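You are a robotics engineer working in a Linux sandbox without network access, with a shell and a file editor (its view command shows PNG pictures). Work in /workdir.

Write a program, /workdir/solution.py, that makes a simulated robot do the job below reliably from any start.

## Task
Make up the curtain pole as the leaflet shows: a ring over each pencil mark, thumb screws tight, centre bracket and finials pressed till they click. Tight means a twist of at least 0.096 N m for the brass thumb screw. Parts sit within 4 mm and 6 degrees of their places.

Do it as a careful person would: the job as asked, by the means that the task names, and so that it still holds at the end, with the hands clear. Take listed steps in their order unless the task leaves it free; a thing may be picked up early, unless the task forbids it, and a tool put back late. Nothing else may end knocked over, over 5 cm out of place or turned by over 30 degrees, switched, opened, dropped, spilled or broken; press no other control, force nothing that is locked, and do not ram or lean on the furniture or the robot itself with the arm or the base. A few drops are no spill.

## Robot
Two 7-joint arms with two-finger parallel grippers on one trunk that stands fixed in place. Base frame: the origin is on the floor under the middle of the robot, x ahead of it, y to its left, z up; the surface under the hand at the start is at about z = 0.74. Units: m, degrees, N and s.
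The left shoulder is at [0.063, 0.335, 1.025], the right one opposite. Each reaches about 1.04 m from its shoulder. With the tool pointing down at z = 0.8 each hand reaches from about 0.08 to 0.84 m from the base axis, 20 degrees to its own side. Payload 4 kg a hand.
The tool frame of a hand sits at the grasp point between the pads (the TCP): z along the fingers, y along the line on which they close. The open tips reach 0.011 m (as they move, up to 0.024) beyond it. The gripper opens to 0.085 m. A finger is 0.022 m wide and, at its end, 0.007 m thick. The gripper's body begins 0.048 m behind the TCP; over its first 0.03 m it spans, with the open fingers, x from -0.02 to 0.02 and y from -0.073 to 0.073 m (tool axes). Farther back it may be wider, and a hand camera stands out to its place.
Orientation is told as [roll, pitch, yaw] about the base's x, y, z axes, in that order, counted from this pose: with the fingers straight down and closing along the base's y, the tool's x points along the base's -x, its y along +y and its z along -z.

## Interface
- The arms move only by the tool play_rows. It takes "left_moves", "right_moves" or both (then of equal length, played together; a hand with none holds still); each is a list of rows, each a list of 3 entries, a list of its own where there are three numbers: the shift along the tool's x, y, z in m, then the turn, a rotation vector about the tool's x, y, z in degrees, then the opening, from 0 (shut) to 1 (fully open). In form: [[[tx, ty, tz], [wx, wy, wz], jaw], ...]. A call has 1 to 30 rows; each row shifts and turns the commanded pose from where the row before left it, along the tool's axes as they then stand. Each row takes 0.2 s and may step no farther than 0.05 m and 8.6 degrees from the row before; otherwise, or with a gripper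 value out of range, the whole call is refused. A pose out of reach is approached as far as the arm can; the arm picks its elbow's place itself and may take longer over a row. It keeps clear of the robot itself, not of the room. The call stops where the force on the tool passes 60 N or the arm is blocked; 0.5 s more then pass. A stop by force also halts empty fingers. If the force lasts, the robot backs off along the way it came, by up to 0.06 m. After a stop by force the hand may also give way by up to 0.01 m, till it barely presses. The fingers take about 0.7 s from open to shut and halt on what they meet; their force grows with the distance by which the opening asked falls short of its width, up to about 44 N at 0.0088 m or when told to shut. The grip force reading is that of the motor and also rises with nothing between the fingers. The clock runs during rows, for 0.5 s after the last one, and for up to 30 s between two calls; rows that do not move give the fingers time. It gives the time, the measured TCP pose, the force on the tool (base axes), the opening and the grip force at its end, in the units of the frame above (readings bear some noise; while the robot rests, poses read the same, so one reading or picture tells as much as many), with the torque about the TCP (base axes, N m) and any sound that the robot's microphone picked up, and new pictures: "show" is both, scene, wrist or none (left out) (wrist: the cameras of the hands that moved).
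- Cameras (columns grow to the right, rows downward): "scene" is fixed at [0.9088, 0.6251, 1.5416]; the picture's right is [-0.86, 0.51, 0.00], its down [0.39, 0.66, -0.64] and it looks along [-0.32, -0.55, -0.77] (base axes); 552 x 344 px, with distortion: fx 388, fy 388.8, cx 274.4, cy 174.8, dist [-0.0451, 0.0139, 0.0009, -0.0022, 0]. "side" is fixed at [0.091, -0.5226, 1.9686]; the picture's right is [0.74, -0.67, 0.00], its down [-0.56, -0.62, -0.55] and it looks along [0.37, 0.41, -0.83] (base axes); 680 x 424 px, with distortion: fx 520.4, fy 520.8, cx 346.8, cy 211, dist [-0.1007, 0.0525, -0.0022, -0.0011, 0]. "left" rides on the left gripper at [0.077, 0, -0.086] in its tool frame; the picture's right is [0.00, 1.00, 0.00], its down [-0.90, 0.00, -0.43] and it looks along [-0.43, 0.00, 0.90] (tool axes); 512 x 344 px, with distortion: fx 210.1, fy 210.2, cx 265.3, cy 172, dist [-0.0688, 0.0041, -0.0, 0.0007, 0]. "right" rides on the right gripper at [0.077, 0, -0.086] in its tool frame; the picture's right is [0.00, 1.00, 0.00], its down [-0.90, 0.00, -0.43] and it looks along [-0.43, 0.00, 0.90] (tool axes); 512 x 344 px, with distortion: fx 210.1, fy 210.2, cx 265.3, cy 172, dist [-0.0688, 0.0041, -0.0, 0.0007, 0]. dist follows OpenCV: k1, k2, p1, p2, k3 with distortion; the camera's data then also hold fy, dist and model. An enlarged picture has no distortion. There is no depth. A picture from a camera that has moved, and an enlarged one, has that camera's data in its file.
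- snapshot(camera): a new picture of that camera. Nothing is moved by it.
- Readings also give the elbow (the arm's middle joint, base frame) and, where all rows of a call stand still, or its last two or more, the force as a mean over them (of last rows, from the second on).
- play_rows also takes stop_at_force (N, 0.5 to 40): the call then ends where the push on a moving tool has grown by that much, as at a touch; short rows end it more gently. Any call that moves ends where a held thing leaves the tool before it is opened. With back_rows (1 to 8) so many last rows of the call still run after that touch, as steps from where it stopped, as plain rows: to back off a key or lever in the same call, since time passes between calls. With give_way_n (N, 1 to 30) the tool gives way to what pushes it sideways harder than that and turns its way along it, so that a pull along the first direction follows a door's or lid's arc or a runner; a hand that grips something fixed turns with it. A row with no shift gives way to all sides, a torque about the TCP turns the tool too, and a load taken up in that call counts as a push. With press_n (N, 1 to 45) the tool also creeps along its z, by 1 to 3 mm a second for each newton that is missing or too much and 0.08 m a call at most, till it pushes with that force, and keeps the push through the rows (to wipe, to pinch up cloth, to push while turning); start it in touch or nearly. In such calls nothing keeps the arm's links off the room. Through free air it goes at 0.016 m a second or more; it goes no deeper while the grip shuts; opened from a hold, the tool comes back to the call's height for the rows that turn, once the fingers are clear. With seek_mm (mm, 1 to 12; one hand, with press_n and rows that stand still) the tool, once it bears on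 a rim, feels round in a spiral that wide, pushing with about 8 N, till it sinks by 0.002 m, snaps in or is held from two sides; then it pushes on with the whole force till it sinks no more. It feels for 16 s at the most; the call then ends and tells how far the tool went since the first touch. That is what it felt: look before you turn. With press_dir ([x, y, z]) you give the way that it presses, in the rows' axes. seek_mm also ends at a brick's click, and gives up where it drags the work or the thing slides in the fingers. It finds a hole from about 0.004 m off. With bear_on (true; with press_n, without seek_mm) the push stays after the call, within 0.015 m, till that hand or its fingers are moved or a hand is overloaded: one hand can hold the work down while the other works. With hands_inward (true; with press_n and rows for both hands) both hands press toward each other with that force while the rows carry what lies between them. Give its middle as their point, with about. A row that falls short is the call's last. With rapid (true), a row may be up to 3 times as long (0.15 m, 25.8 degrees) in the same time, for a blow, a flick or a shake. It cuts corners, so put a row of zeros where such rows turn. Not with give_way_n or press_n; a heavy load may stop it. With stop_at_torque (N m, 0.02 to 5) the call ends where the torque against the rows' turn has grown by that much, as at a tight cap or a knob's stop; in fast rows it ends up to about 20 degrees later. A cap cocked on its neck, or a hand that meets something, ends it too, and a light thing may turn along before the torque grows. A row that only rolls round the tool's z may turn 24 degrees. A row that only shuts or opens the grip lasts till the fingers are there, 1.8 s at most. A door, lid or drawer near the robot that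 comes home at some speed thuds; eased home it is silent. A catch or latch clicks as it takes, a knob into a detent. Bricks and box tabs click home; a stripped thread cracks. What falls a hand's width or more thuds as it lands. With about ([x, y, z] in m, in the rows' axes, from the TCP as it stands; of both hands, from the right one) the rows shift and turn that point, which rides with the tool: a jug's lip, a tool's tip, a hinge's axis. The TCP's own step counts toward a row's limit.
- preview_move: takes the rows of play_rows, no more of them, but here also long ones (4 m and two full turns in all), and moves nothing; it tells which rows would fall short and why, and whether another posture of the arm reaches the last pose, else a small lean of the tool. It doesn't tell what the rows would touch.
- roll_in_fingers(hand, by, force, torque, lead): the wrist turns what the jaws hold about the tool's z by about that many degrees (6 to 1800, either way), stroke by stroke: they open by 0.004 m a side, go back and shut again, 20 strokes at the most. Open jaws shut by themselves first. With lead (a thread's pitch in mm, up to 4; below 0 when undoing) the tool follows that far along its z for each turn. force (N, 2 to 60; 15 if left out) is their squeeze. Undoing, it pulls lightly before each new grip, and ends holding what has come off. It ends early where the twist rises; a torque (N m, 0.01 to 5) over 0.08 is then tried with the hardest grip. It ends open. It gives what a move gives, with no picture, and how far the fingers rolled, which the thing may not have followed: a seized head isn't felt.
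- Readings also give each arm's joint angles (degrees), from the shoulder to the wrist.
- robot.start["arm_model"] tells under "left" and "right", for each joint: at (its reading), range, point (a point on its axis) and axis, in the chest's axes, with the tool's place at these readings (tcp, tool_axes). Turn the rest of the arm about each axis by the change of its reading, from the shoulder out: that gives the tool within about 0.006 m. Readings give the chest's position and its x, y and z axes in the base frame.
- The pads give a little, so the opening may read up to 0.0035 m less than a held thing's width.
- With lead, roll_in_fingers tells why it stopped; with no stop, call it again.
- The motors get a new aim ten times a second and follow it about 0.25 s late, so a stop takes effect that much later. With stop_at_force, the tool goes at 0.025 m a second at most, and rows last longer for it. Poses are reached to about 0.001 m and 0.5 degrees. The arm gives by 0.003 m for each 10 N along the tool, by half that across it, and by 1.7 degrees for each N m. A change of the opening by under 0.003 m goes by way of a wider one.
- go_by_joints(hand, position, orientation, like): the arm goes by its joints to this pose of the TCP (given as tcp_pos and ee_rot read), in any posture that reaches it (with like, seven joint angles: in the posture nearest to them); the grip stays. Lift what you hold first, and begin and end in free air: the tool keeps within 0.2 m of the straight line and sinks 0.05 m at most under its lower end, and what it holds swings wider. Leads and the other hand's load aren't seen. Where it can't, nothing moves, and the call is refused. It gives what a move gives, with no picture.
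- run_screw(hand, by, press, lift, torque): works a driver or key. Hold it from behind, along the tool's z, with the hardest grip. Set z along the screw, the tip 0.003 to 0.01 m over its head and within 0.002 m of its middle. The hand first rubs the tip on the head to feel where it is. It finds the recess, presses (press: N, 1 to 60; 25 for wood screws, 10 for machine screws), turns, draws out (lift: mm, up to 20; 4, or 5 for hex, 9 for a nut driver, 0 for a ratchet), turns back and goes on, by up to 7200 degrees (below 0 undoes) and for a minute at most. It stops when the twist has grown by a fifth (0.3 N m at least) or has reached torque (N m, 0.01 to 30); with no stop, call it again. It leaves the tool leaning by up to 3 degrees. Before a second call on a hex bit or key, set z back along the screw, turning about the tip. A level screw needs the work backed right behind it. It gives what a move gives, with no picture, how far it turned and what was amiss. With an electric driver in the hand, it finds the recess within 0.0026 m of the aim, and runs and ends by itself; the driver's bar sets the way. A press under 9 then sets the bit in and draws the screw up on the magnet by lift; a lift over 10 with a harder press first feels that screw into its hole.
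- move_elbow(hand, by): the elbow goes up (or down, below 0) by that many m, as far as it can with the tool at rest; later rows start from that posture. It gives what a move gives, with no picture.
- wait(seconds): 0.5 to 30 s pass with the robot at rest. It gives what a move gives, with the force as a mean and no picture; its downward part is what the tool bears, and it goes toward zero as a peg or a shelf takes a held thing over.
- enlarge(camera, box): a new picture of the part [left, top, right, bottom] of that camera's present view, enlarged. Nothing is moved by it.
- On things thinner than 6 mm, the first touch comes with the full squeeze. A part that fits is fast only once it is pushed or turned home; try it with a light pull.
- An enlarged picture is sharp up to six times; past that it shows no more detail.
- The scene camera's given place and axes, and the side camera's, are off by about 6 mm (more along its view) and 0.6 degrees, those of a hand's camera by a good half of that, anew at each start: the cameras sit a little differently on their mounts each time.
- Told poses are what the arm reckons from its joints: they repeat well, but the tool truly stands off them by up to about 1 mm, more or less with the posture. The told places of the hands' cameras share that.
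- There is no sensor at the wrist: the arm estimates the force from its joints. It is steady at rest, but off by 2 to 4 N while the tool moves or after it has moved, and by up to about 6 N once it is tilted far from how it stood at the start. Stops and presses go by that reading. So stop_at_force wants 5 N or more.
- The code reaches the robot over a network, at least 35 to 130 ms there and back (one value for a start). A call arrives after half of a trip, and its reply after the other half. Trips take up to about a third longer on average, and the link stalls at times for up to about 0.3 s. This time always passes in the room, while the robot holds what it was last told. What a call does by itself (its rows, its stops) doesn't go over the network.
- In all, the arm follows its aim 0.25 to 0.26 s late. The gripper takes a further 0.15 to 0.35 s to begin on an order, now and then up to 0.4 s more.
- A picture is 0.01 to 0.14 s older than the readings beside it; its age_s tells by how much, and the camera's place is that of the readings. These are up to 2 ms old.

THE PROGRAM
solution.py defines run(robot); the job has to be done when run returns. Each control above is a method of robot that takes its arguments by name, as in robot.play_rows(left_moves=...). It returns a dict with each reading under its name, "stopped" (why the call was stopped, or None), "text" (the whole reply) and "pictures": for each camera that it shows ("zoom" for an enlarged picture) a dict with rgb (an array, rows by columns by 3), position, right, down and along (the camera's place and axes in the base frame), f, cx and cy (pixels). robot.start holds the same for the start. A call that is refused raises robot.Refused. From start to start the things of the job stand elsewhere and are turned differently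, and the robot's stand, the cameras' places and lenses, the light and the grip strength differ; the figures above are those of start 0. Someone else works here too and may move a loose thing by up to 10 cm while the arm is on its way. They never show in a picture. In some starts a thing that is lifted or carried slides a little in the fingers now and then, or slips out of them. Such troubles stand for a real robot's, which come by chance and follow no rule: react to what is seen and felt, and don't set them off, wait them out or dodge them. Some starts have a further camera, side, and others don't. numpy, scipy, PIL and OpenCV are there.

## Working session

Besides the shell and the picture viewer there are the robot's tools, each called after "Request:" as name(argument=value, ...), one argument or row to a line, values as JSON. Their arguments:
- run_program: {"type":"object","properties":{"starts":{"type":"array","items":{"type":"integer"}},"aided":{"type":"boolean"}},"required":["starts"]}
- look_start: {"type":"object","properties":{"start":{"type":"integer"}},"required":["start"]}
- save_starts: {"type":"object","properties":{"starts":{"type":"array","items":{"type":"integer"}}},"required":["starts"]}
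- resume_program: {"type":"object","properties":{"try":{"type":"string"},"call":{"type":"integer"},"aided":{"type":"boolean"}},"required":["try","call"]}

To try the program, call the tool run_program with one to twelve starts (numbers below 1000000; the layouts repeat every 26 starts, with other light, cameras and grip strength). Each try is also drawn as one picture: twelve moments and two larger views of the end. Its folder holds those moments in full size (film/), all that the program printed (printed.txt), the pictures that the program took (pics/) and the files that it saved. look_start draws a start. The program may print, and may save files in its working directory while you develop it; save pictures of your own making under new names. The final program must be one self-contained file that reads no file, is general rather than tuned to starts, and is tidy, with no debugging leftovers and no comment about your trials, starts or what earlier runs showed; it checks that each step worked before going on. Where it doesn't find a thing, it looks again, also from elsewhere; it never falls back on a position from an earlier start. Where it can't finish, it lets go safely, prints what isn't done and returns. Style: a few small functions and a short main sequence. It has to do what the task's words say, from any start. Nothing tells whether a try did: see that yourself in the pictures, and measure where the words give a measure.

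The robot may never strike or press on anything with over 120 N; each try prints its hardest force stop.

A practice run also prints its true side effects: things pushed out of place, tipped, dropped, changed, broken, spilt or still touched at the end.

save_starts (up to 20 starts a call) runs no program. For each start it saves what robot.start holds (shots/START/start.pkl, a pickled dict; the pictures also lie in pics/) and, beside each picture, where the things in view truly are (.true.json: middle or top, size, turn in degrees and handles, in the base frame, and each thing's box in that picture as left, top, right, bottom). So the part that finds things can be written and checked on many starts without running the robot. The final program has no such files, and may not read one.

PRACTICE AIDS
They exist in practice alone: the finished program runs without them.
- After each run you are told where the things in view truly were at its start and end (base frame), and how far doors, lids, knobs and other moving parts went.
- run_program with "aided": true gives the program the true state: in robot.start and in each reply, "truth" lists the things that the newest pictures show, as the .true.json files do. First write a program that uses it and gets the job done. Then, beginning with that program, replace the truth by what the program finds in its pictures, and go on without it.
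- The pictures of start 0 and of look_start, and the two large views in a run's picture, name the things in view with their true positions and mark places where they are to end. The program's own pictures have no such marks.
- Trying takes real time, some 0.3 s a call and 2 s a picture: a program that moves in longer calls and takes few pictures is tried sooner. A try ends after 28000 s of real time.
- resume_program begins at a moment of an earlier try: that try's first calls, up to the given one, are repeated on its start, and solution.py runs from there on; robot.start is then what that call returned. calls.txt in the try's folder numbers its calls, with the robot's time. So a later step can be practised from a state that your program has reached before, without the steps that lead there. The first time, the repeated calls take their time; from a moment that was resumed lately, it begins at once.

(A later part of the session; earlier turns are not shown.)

```bash
cd /workdir/dev; cat h_hold.py k_main.py m_full.py z_dev.py
```

```text
# ---------------------------------------------------------------- planning how to take and bring parts

class Grip:
    """A tool pose in a part's frame: the tips reach `beyond` the point, which lies `aside` of the pads' middle."""

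    def __init__(self, point, heading, lean, width, beyond, aside=0.0):
        self.pose = pose(point) @ leaning(heading, lean) @ shift(-aside, 0, beyond - tip_reach(width))
        self.width, self.wide, self.eased = width, min(width + 0.014, FULL_GAP), width + 0.008

    def coming(self, T):
        """Tool poses and openings for taking the part from T and lifting it."""
        tool = T @ self.pose
        return [tool @ shift(z=-0.07), tool, shift(z=0.06) @ tool], [self.wide, self.width]

    def bringing(self, path, S):
        """Tool poses and openings for taking the part, turned by S, along a path from above, and leaving it there."""
        tools = [T @ S @ self.pose for T in path]
        return [shift(z=0.04) @ tools[0]] + tools + [tools[-1] @ shift(z=-0.06)], [self.width] * len(path) + [self.eased]


def turns(axis, step):
    return [turn(axis, a) for a in range(0, 360, step)]


# Grips in order of preference; the later ones also suit a part that lies on its side or stands on its head.
CENTRE.grips = ([Grip((0, 0, 0.068), 0, lean, 0.072, 0.016) for lean in (32, 42, 20, 52, 62, 5)]
                + [Grip((0, 0, 0.068), 0, lean, 0.072, 0.005) for lean in (60, 122)])
POLE.grips = [Grip((0, 0.09, 0), -90, lean, 0.016, beyond)
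              for lean, beyond in ((30, 0.008), (15, 0.008), (0, 0.008), (15, 0.003), (0, 0.0055))]
SCREW.grips = ([Grip((0, 0, 0.0115), 0, lean, 0.02, 0.0, -0.011) for lean in (45, 55, 35)]
               + [Grip((0, 0, 0.0115), 0, 0, 0.02, 0.0), Grip((0, 0, 0.0145), 0, 55, 0.02, 0.002),
                  Grip((0, 0, 0.0085), 0, -120, 0.02, 0.003)])
RING.grips = ([Grip((0, 0, 0), 0, lean, 0.005, -0.0145) for lean in (55, 65)]
              + [Grip((0, 0, 0), 0, lean, 0.005, beyond, aside) for lean, beyond, aside in
                 ((42, -0.0125, 0.012), (30, -0.0085, 0.02), (18, -0.006, 0.023))])
END.grips = ([Grip((0, 0, 0.031), 0, lean, 0.014, 0.010) for lean in (62, 70, 55)]
             + [Grip((0, 0, 0.06), 0, lean, 0.014, 0.012) for lean in (5, 25, 40)]
             + [Grip((0, 0, 0.031), heading, 62, 0.014, 0.005) for heading in (0, 90)]
             + [Grip((0, 0, 0.066), 90, lean, 0.0274, 0.009) for lean in (20, 40)])
FINIAL.grips = ([Grip((0, 0, 0.0335), 0, lean, 0.0325, 0.013) for lean in (-35, -45, 68, 55, -25, 30, 5)]
                + [Grip((0, 0, 0.0335), 0, lean, 0.0325, 0.007) for lean in (-50, 55)])
CENTRE.turns = END.turns = RING.turns = turns(Z, 180)
SCREW.turns = FINIAL.turns = turns(Z, 15)
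POLE.turns = turns(Y, 10)

Way = collections.namedtuple("Way", "cost arm grip path there here thing", defaults=(None,) * 6)
NO_WAY = Way(np.inf)


def cheapest(ways):
    return min(ways, key=lambda way: way.cost, default=NO_WAY)


def easiest(arm, moves, obstacles):
    """The least cost among these moves (each its tool poses and openings), and which move has it."""
    rough = np.array([strain_at(arm.side, tools[-2]) if tools[0][2, 2] < -0.15 else np.inf for tools, _ in moves])
    best = (np.inf, 0)
    for k in np.argsort(rough):
        if rough[k] >= best[0]:
            break
        best = min(best, (arm.cost(*moves[k], obstacles), k))
    return best


def ways_to_bring(thing, path, arms):
    """The grips with which one of the arms can take the thing along the path."""
    kind, obstacles, ways = thing.kind, arms[0].cell.obstacles([thing]), []
    for arm, (rank, grip) in itertools.product(arms, enumerate(kind.grips)):
        cost, k = easiest(arm, [grip.bringing(path, S) for S in kind.turns], obstacles)
        if np.isfinite(cost):
            ways.append(Way(cost + 0.4 * rank, arm, grip, path, kind.turns[k]))
    return sorted(ways, key=lambda way: way.cost)


def way_from(thing, T, ways):
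    """The cheapest of these ways whose grip also suits taking the thing from T."""
    best = NO_WAY
    for way in ways:
        if way.cost < best.cost:
            moves = [way.grip.coming(T @ S) for S in thing.kind.turns]
            cost, k = easiest(way.arm, moves, way.arm.cell.obstacles([thing]))
            best = cheapest([best, way._replace(cost=way.cost + cost, here=thing.kind.turns[k], thing=thing)])
    return best


def free_spots(cell, others):
    """A few points on the table, between the two arms, with the most room around them."""
    grid = [(x, y) for x in np.arange(0.54, 0.8, 0.02) for y in np.arange(-0.36, 0.37, 0.02) if cell.on_table(x, y)]
    room = [gaps_to(others, np.array([[x, y, TABLE + 0.01, 0]])).min() for x, y in grid]
    merit = [min(r, 0.075) - 0.08 * abs(y) - 0.1 * abs(x - 0.64) for r, (x, y) in zip(room, grid)]
    spots = []
    for k in np.argsort(merit)[::-1]:
        if room[k] > 0.03 and all(np.hypot(*np.subtract(grid[k], spot)) > 0.09 for spot in spots):
            spots.append(grid[k])
    return spots[:5]


def resting_places(cell, thing):
    """For each way in which the thing can rest, the poses in which it may be set down for a new grip."""
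    kind, others = thing.kind, boxes_of([t for t in cell.things if t is not thing])
    slots = [T for holder in cell.loose({RING: RACK, POLE: CRADLE}.get(kind)) for T in slots_of(holder)]
    slots = [T for T in slots if all(np.linalg.norm(apply(T, kind.middle) - t.middle) > 0.02 for t in cell.loose(kind))]
    if slots:
        return [slots]
    spots = free_spots(cell, others)
    places = [[standing(x, y, TABLE, yaw) @ rest @ shift(*-kind.middle) for x, y in spots for yaw in yaws(kind, rest, 30)]
              for rest in kind.rests]
    return [[T for T in poses if gaps_to(others, moved_balls(T, kind.balls)).min() > 0.01
             and all(cell.on_table(x, y) for x, y, _ in apply(T, kind.corners))] for poses in places]


def way_by_relay(thing, ways, places, relays):
    """The first leg of a way on which the thing is set down and taken anew, up to so many times."""
    arms, best, onward = list(ways[0].arm.cell.arms.values()), NO_WAY, []
    for poses in places:
        seconds = sorted([(way_from(thing, T, ways).cost, k) for k, T in enumerate(poses)])
        for rank, (cost, k) in enumerate(seconds[:12]):
            if cost + 3 < best.cost:
                firsts = [w._replace(cost=w.cost + cost) for w in ways_to_bring(thing, [poses[k]], arms)]
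                best = cheapest([best, way_from(thing, thing.pose, firsts)])
                onward += [firsts] * (rank < 2 and len(firsts) > 0)
    if best is NO_WAY and relays > 1:
        for firsts in onward:
            best = way_by_relay(thing, firsts, places, relays - 1)
            if best is not NO_WAY:
                break
    return best


def plan(cell, kind, path, arms):
    """How to begin bringing a loose part of this kind along the path: straight there, or first to a resting place."""
    things = cell.loose(kind)
    ways = ways_to_bring(things[0], path, arms) if things else []
    best = cheapest(way_from(thing, thing.pose, ways) for thing in things)
    if best.cost > 40 and ways:
        relays = (way_by_relay(thing, ways, resting_places(cell, thing), 3) for thing in things)
        relay = next((way for way in relays if way is not NO_WAY), NO_WAY)
        best = cheapest([best, relay._replace(cost=relay.cost + 20)])
    if np.isinf(best.cost):
        raise Trouble(f"no {kind.name} that can be brought to its place")
    return best


# ---------------------------------------------------------------- taking, carrying and leaving parts

def holds(arm):
    return max(0.0015, arm.grip.width - 0.0045) < arm.gap < arm.grip.width + 0.003


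def check_grip(arm):
    expect(holds(arm), f"the {arm.side} hand does not hold the part")


def close_on(arm, thing, grip, hold):
    """Come to a thing from 7 cm off, steering by the camera, and shut the fingers with the tool at `hold` on it."""
    arm.open_to(max(grip.wide, 0.05))
    expect(see_standing(arm, thing, 0.012), f"the {thing.kind.name} is not where it was")
    arm.open_to(grip.wide)
    arm.go(thing.pose @ hold @ shift(z=-0.05), thing.pose @ hold)
    expect(see_standing(arm, thing, 0.004), f"the {thing.kind.name} is not between the fingers")
    arm.settle(thing.pose @ hold)
    arm.open_to(0)
    arm.grip = grip
    check_grip(arm)
    see_standing(arm, thing, 0.002)


def grasp(way):
    arm, thing = way.arm, way.thing
    arm.other.park()
    arm.travel(*way.grip.coming(thing.pose @ way.here)[0])
    close_on(arm, thing, way.grip, way.here @ way.grip.pose)
    thing.pose = thing.pose @ way.here @ inv(way.there)
    thing.ride(arm)


def check_load(arm):
    check_grip(arm)
    expect(see_load(arm), f"the {arm.load.kind.name} has shifted in the fingers")


def let_go(arm, carrier, local):
    thing = arm.load
    arm.open_to(arm.grip.eased)
    thing.carrier, thing.local, arm.lane = carrier, local, []
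    arm.go(arm.pose @ shift(z=-0.06))


def set_down(arm, T):
    check_grip(arm)
    see_load(arm)
    arm.go(shift(z=0.008) @ T @ inv(arm.load.local))
    arm.move(shift(z=-0.001) @ T @ inv(arm.load.local), speed=0.015, stop_at_force=6)
    let_go(arm, None, T)


def carry(way):
    arm, lane = way.arm, way.grip.bringing(way.path, way.there)[0]
    grasp(way)
    arm.go(shift(z=0.06) @ arm.aim, speed=0.08)
    check_grip(arm)
    arm.travel(*lane)
    check_grip(arm)
    arm.lane = lane[:-1]


def put_away(arm):
    """Set the load down wherever that can be done with the present grip."""
    thing, grip = arm.load, copy.copy(arm.grip)
    grip.pose = inv(thing.local)
    for poses in resting_places(arm.cell, thing):
        poses = [T @ S for T in poses for S in thing.kind.turns]
        moves = [grip.bringing([T], UPRIGHT) for T in poses]
        cost, k = easiest(arm, moves, arm.cell.obstacles())
        if np.isfinite(cost):
            arm.other.park()
            arm.travel(*moves[k][0])
            return set_down(arm, poses[k])
    raise Trouble(f"nowhere to set the {thing.kind.name} down")


def note_loss(arm):
    """A part that slipped out while it was being fitted may have stayed on the work; any other has to be found anew."""
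    cell, lost = arm.cell, arm.load
    lost.ride(cell.batten)
    lost.missing = True
    if lost.place is not None and abs(lost.local[2, 3] - lost.place[2, 3]) < 0.012 and arm.lane:
        lost.local = shift(y=lost.local[1, 3] - lost.place[1, 3]) @ lost.place
    else:
        cell.things.remove(lost)


def back_off(arm):
    """Take a hand out of the work: with a load, by the way it came; without, straight back."""
    cell, arm.aim = arm.cell, arm.pose
    if arm.load and not holds(arm):
        note_loss(arm)
    if not arm.load:
        if arm.gap > 0.002 and arm.opening == 0:
            arm.open_to(arm.gap + 0.01)
        if gaps_to(cell.obstacles(), moved_balls(arm.pose, arm.balls())).min() < 0.008:
            arm.move(arm.pose @ shift(z=-0.05), speed=0.05, stop_at_force=15)
    elif arm.lane:
        legs = [min(apart(arm.pose, T)[0] for T in along_path(leg, 0.002)) for leg in zip(arm.lane, arm.lane[1:])]
        offset = np.argmin(np.round(legs, 3))
        arm.move(*arm.lane[offset::-1], speed=0.05, stop_at_force=15)
    arm.lane = []


def recover(cell):
    """After a trouble: free both hands, see anew where everything is, and set down what is still held."""
    for arm in sorted(cell.arms.values(), key=lambda arm: arm.load is None):
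        back_off(arm)
    if cell.batten:
        survey(cell, overview_pictures(cell))
    for arm in cell.arms.values():
        if arm.load:
            put_away(arm)


def fetch(cell, kind, path, arms=None):
    """Bring a loose part of this kind to above the start of a path to its place; gives the arm that holds it."""
    for _ in range(5):
        places = [cell.batten.pose @ T for T in path]
        way = plan(cell, kind, places, arms or list(cell.arms.values()))
        carry(way)
        if way.path is places:
            way.thing.place = path[-1]
            check_load(way.arm)
            check_batten(way.arm, path[0][1, 3])
            return way.arm
        set_down(way.arm, way.path[0])
    raise Trouble(f"no good grip on the {kind.name}")


def tool_for(arm, local):
    """The tool pose that puts the load at this pose on the batten."""
    return arm.cell.batten.pose @ local @ inv(arm.load.local)


def on_batten(cell, thing):
    return inv(cell.batten.pose) @ thing.pose


def line_up(arm, local):
    """Bring the load to this pose on the batten, look at both from there, and trim."""
    arm.go(tool_for(arm, local))
    check_load(arm)
    check_batten(arm, local[1, 3])
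    arm.settle(tool_for(arm, local))


# ---------------------------------------------------------------- the job

def clear_hands(cell):
    for arm in cell.arms.values():
        arm.park()


def leaflet():
    """The steps of the job in their order: what each is called, and how it is done."""
    sides = list(zip(("left", "right"), ENDS))
    return ([("centre bracket", fit_centre_bracket)]
            + [(f"{side} half pole", fit_pole, end) for side, end in sides]
            + [(f"{side} thumb screw", fit_screw, end) for side, end in sides]
            + [(f"{side} ring {k + 1}", hang_ring, end, mark) for side, end in sides for k, mark in enumerate(MARKS)]
            + [(f"{side} end bracket", fit_end_bracket, end) for side, end in sides]
            + [(f"{side} finial", fit_finial, end) for side, end in sides])
def attempt(cell, name, step, *arguments):
    for tries in range(4):
        try:
            if tries: recover(cell)
            step(cell, *arguments)
            return True
        except Trouble as trouble:
            log('TROUBLE', name, trouble, [f'{f.name}:{f.lineno}' for f in traceback.extract_tb(trouble.__traceback__)[1:-1]]); builtins.print('TROUBLE', name, str(trouble)[:50])
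            save_state(cell, f'trouble{Dev.calls}')
            if 'truth' in cell.robot.start: alltruth(cell)
    return False
def alltruth(cell):
    tt=[]
    for cam in ('scene','side'):
        if cam in cell.robot.start['pictures']:
            for t in cell.call('snapshot',camera=cam).get('truth') or []:
                if not any(o['name']==t['name'] and o['centre']==t['centre'] for o in tt): tt.append(t)
    log('ALLTRUE',[(t['name'].split()[-1],t['centre'],t['yaw'],t['tilt']) for t in tt])
_plan=plan
def plan(cell,kind,path,arms):
    w=_plan(cell,kind,path,arms); log('  PLAN',kind.name,w.arm.side,'grip',kind.grips.index(w.grip),round(w.cost,1),'direct' if w.path is path else 'RELAY'); return w
if globals().get('QUICK'):
    def fit_screw(cell,end):
        if not seated_at(cell, SCREW, screw_place(end)): start_screw(cell,end)
        s=seated_at(cell, SCREW, screw_place(end)); s.missing=False
@guarded
def run(robot):
    cell=load_state(robot,STATE) if 'STATE' in globals() else Cell(robot)
    if getattr(cell,'troubled',0): recover(cell)
    steps=[("finding the parts", get_ready), ("making room", make_room)]+leaflet()+leaflet()*(not globals().get('QUICK'))+[('clear',clear_hands)]
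    for k,(name,*step) in enumerate(steps):
        if k<getattr(cell,'step',0): continue
        log('STEP',k,name); cell.step=k; cell.troubled=0; save_state(cell,f'{k}'); cell.troubled=1
        if not attempt(cell,name,*step): builtins.print('NOT DONE',name); return
        if k<17: tr(cell,'')
        if k>=globals().get('LAST',99): return
# ---- development aids
import pickle, sys, time, traceback, base64, zlib, builtins
np.set_printoptions(precision=4, suppress=True, linewidth=190)
LOG = open('log.txt', 'w', buffering=1)
def log(*a): builtins.print(*a, file=LOG)
class Dev: torque = False; quiet = False; calls = 0; pics = 0; tag = ''; cell = None; t0 = time.time()
_call = Cell.call
def _logged(self, control, **k):
    Dev.cell = self
    try: r = _call(self, control, **k); Dev.calls += 1
    except self.robot.Refused as e:
        log('  REFUSED', control, k.get('hand'), np.round(k.get('position', 0), 3), np.round(k.get('orientation', 0)), np.round(k.get('like', 0)), 'from', self.reply.get(str(k.get('hand')) + '_joint angles'), e); raise
    if control not in ('enlarge', 'snapshot'):
        h = k.get('hand') or ('left' if 'left_moves' in k else 'right')
        extra = {a: b for a, b in r.items() if a not in KNOWN and 'allow' not in a and 'mean' not in a and 'still' not in a}
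        opts = {a: np.round(b, 2).tolist() if not isinstance(b, (bool, str)) else b for a, b in k.items() if 'moves' not in a and a not in ('hand', 'position', 'orientation', 'like')}
        c = lambda v: str(v).replace(',', '')
        opts.pop('press_dir', 0)
        log(f"  #{Dev.calls} {r.get('time_s')} {control[:2]} {h[0]}{len(k.get(h + '_moves', []))} {opts or ''}", c(r.get(h + '_tcp_pos')), c(r.get(h + '_ee_rot')), 'F', c(r.get(h + '_mean force', r.get(h + '_wrist_force'))), 'M' + c(r.get(h + '_ft_torque')) if Dev.torque else '', 'g', r.get(h + '_finger_gap'), r.get(h + '_grip_force'),
            np.round(r.get(h + '_joint angles')).astype(int).tolist() if control[:2] == 'go' else '', r['stopped'] or '', extra or '')
    return r
Cell.call = _logged
KNOWN = {'stopped', 'text', 'time_s', 'pictures', 'truth', 'chest position', 'chest axes'} | {f'{h}_{n}' for h in ('left', 'right') for n in ('tcp_pos', 'ee_rot', 'wrist_force', 'ft_torque', 'finger_gap', 'grip_force', 'joint angles', 'elbow')}
_pinit = Picture.__init__
def _pic(self, data, arm):
    _pinit(self, data, arm); Dev.pics += 1
    self.name = f'p{Dev.calls + 0:04d}'
    things = [(t.kind.name, t.pose, 'hand' if isinstance(t.carrier, Arm) else 'batten' if t.carrier else None) for t in arm.cell.things]
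    d = dict(data, side=arm.side, gap=arm.gap, camera=arm.camera, things=things, T=arm.pose, q=arm.read('joint angles'), other_q=arm.other.read('joint angles'), other_T=arm.other.pose, bounds=dict(table=arm.cell.table, front=arm.cell.front, left=arm.cell.left, right=arm.cell.right), truth=arm.cell.reply.get('truth'))
    d['rgb'] = cv2.imencode('.png', data['rgb'])[1]
    pickle.dump(d, open(self.name + '.pkl', 'wb'))
Picture.__init__ = _pic
_fit = fit
FITS = []
def fit(pictures, thing, spread, reach, frame=None):
    r = _fit(pictures, thing, spread, reach, frame)
    F = thing.pose if frame is None else frame
    D = inv(F) @ r[0] @ inv(thing.pose) @ F
    if not Dev.quiet:
        log(f"    fit {thing.kind.name} {[p.name for p in pictures][:2]} d={np.round(D[:3, 3] * 1000, 2)} r={np.round(rotvec(D), 2)} q={r[1]:.2f} n={r[2]} at {r[0][:3, 3]}")
        FITS.append(([p.name for p in pictures], thing.kind.name, thing.pose, r[0]))
    return r
def scene(cell, name, P=None, size=0.15, cam='scene'):
    lens = cell.robot.start['pictures'].get(cam) or START_LENS[cam]
    c = np.array([lens['right'], lens['down'], lens['along']]) @ (np.array(P) - lens['position']); u = np.array([lens['cx'], lens['cy']]) + lens['f'] * c[:2] / c[2]; w = size / c[2] * lens['f'] / 2
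    H, W = lens['rgb'].shape[:2]
    r = cell.call('enlarge', camera=cam, box=[int(max(0, u[0] - 1.6 * w)), int(max(0, u[1] - w)), int(min(W, u[0] + 1.6 * w)), int(min(H, u[1] + w))])
    cv2.imwrite(name + '.png', r['pictures']['zoom']['rgb'][..., ::-1])
def truth(cell, *names):
    r = cell.call('snapshot', camera='side'); t = r.get('truth') or []
    log('TRUTH', [(x['name'], x['centre'], x['yaw'], x['tilt']) for x in t if any(n in x['name'] for n in names)])
def save_state(cell, name):
    ix = {id(t): i for i, t in enumerate(cell.things)}
    st = dict(things=[(t.kind.name, t.local, t.carrier.side if isinstance(t.carrier, Arm) else ix.get(id(t.carrier))) for t in cell.things], more=[(t.place, t.missing, t.fast) for t in cell.things],
              arms={s: {k: (v if k != 'grip' or v is None else v.__dict__) for k, v in a.__dict__.items() if k != 'cell'} for s, a in cell.arms.items()},
              cell={k: v for k, v in cell.__dict__.items() if k not in ('robot', 'reply', 'arms', 'things', 'batten')}, calls=Dev.calls,
              lens={c: {k: (v if k != 'rgb' else np.zeros(v.shape[:2] + (0,))) for k, v in p.items()} for c, p in cell.robot.start['pictures'].items()})
    pickle.dump(st, open(f'state_{name}.pkl', 'wb')); log('STATE', name, 'call', Dev.calls, 'time', cell.reply['time_s'], 'real', round(time.time() - Dev.t0))
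def load_state(robot, text):
    st = pickle.loads(zlib.decompress(base64.b64decode(text)))
    robot.start['pictures'] = st['lens']
    cell = Cell(robot); K = {v.name: v for v in globals().values() if isinstance(v, Kind)}
    cell.things = [Thing(K[n], T) for n, T, c in st['things']]
    for t, (n, T, c) in zip(cell.things, st['things']): t.carrier = cell.arms[c] if isinstance(c, str) else None if c is None else cell.things[c]
    for t, m in zip(cell.things, st['more']): t.place, t.missing, t.fast = m
    cell.batten = next((t for t in cell.things if t.kind is BATTEN), None)
    for s, a in st['arms'].items(): cell.arms[s].__dict__.update(a)
    for a in cell.arms.values():
        if a.grip: d = a.grip; a.grip = Grip((0, 0, 0), 0, 0, 0, 0); a.grip.__dict__.update(d)
    cell.__dict__.update(st['cell']); Dev.calls = st['calls']
    return cell
def guarded(body):
    def run(robot):
        try: body(robot)
        except Exception: log(traceback.format_exc()); builtins.print(traceback.format_exc()[-200:])
        pickle.dump(FITS, open('fits.pkl', 'wb')); log('END real', round(time.time() - Dev.t0), 'calls', Dev.calls, 'pics', Dev.pics)
    return run
KINDS={'oak batten':BATTEN,'centre bracket':CENTRE,'end bracket':END,'half pole':POLE,'brass thumb screw':SCREW,'brass ball finial':FINIAL,'brass curtain ring':RING}
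def from_truth(tt):
    things=[]
    for t in tt:
        k=KINDS.get(t['name']); x,y,z=t['centre']
        if k is None: continue
        if k is BATTEN: T=standing(x,y,TABLE,(t['yaw']+180)%180-90)
        elif k is POLE: T=standing(x,y,TABLE+IN_CRADLE,(t['yaw']+90)%180-90)
        elif k is RING: T=standing(x,y,TABLE+IN_RACK,(t['yaw']+180)%180-90)
        elif k is SCREW and t['tilt']>150: T=standing(x,y,TABLE+0.022)@turn(X,180)
        else: T=standing(x,y,TABLE,t['yaw']+90)
        things.append(Thing(k,T))
    poles=sorted([t for t in things if t.kind is POLE],key=lambda t:t.pose[0,3]); rings=[t for t in things if t.kind is RING]
    if len(poles)==2:
        T=poles[0].pose.copy(); T[:3,3]=(poles[0].pose[:3,3]+poles[1].pose[:3,3])/2; T[2,3]=TABLE; things.append(Thing(CRADLE,T))
        poles[0].pose=poles[0].pose@shift(y=-0.108); poles[1].pose=poles[1].pose@turn(Z,180)@shift(y=-0.108)
    if len(rings)==6:
        T=rings[0].pose.copy(); T[:3,3]=np.mean([r.pose[:3,3] for r in rings],0); T[2,3]=TABLE; things.append(Thing(RACK,T))
    return things
def aided_things(cell):
    tt=[]
    for cam in ('scene','side','left','right'):
        if cam in cell.robot.start['pictures']:
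            for t in cell.call('snapshot',camera=cam).get('truth') or []:
                if not any(o['name']==t['name'] and o['centre']==t['centre'] for o in tt): tt.append(t)
    cell.things=from_truth(tt); cell.batten=next(t for t in cell.things if t.kind is BATTEN)
    ys=[t.pose[1,3] for t in cell.things]; cell.left=max(0.42,max(ys)+0.04); cell.right=min(-0.54,min(ys)-0.04)
    log([t.kind.name for t in cell.things])
def where(cell,thing):
    T=inv(cell.batten.pose)@thing.pose; log('    AT',thing.kind.name,np.round(T[:3,3]*1000,1),'y',np.round(T[:3,1],3),'z',np.round(T[:3,2],3))
def tr(cell,*names,cam='scene'):
    if 'truth' not in cell.robot.start: return
    t=cell.call('snapshot',camera=cam).get('truth')
    if not t: return
    b=[x for x in t if 'batten' in x['name']][0]; B=standing(*b['centre'][:2],TABLE,(b['yaw']+180)%180-90)
    log('      TRUE batten',b['centre'],b['yaw'],[(x['name'][-6:],np.round(apply(inv(B),x['centre'])*1000,1).tolist(),round((x['yaw']-b['yaw']+90)%180-90,1),x['tilt']) for x in t if any(n in x['name'] for n in names) and x['centre'][2]>0.79],cell.clicked)
```

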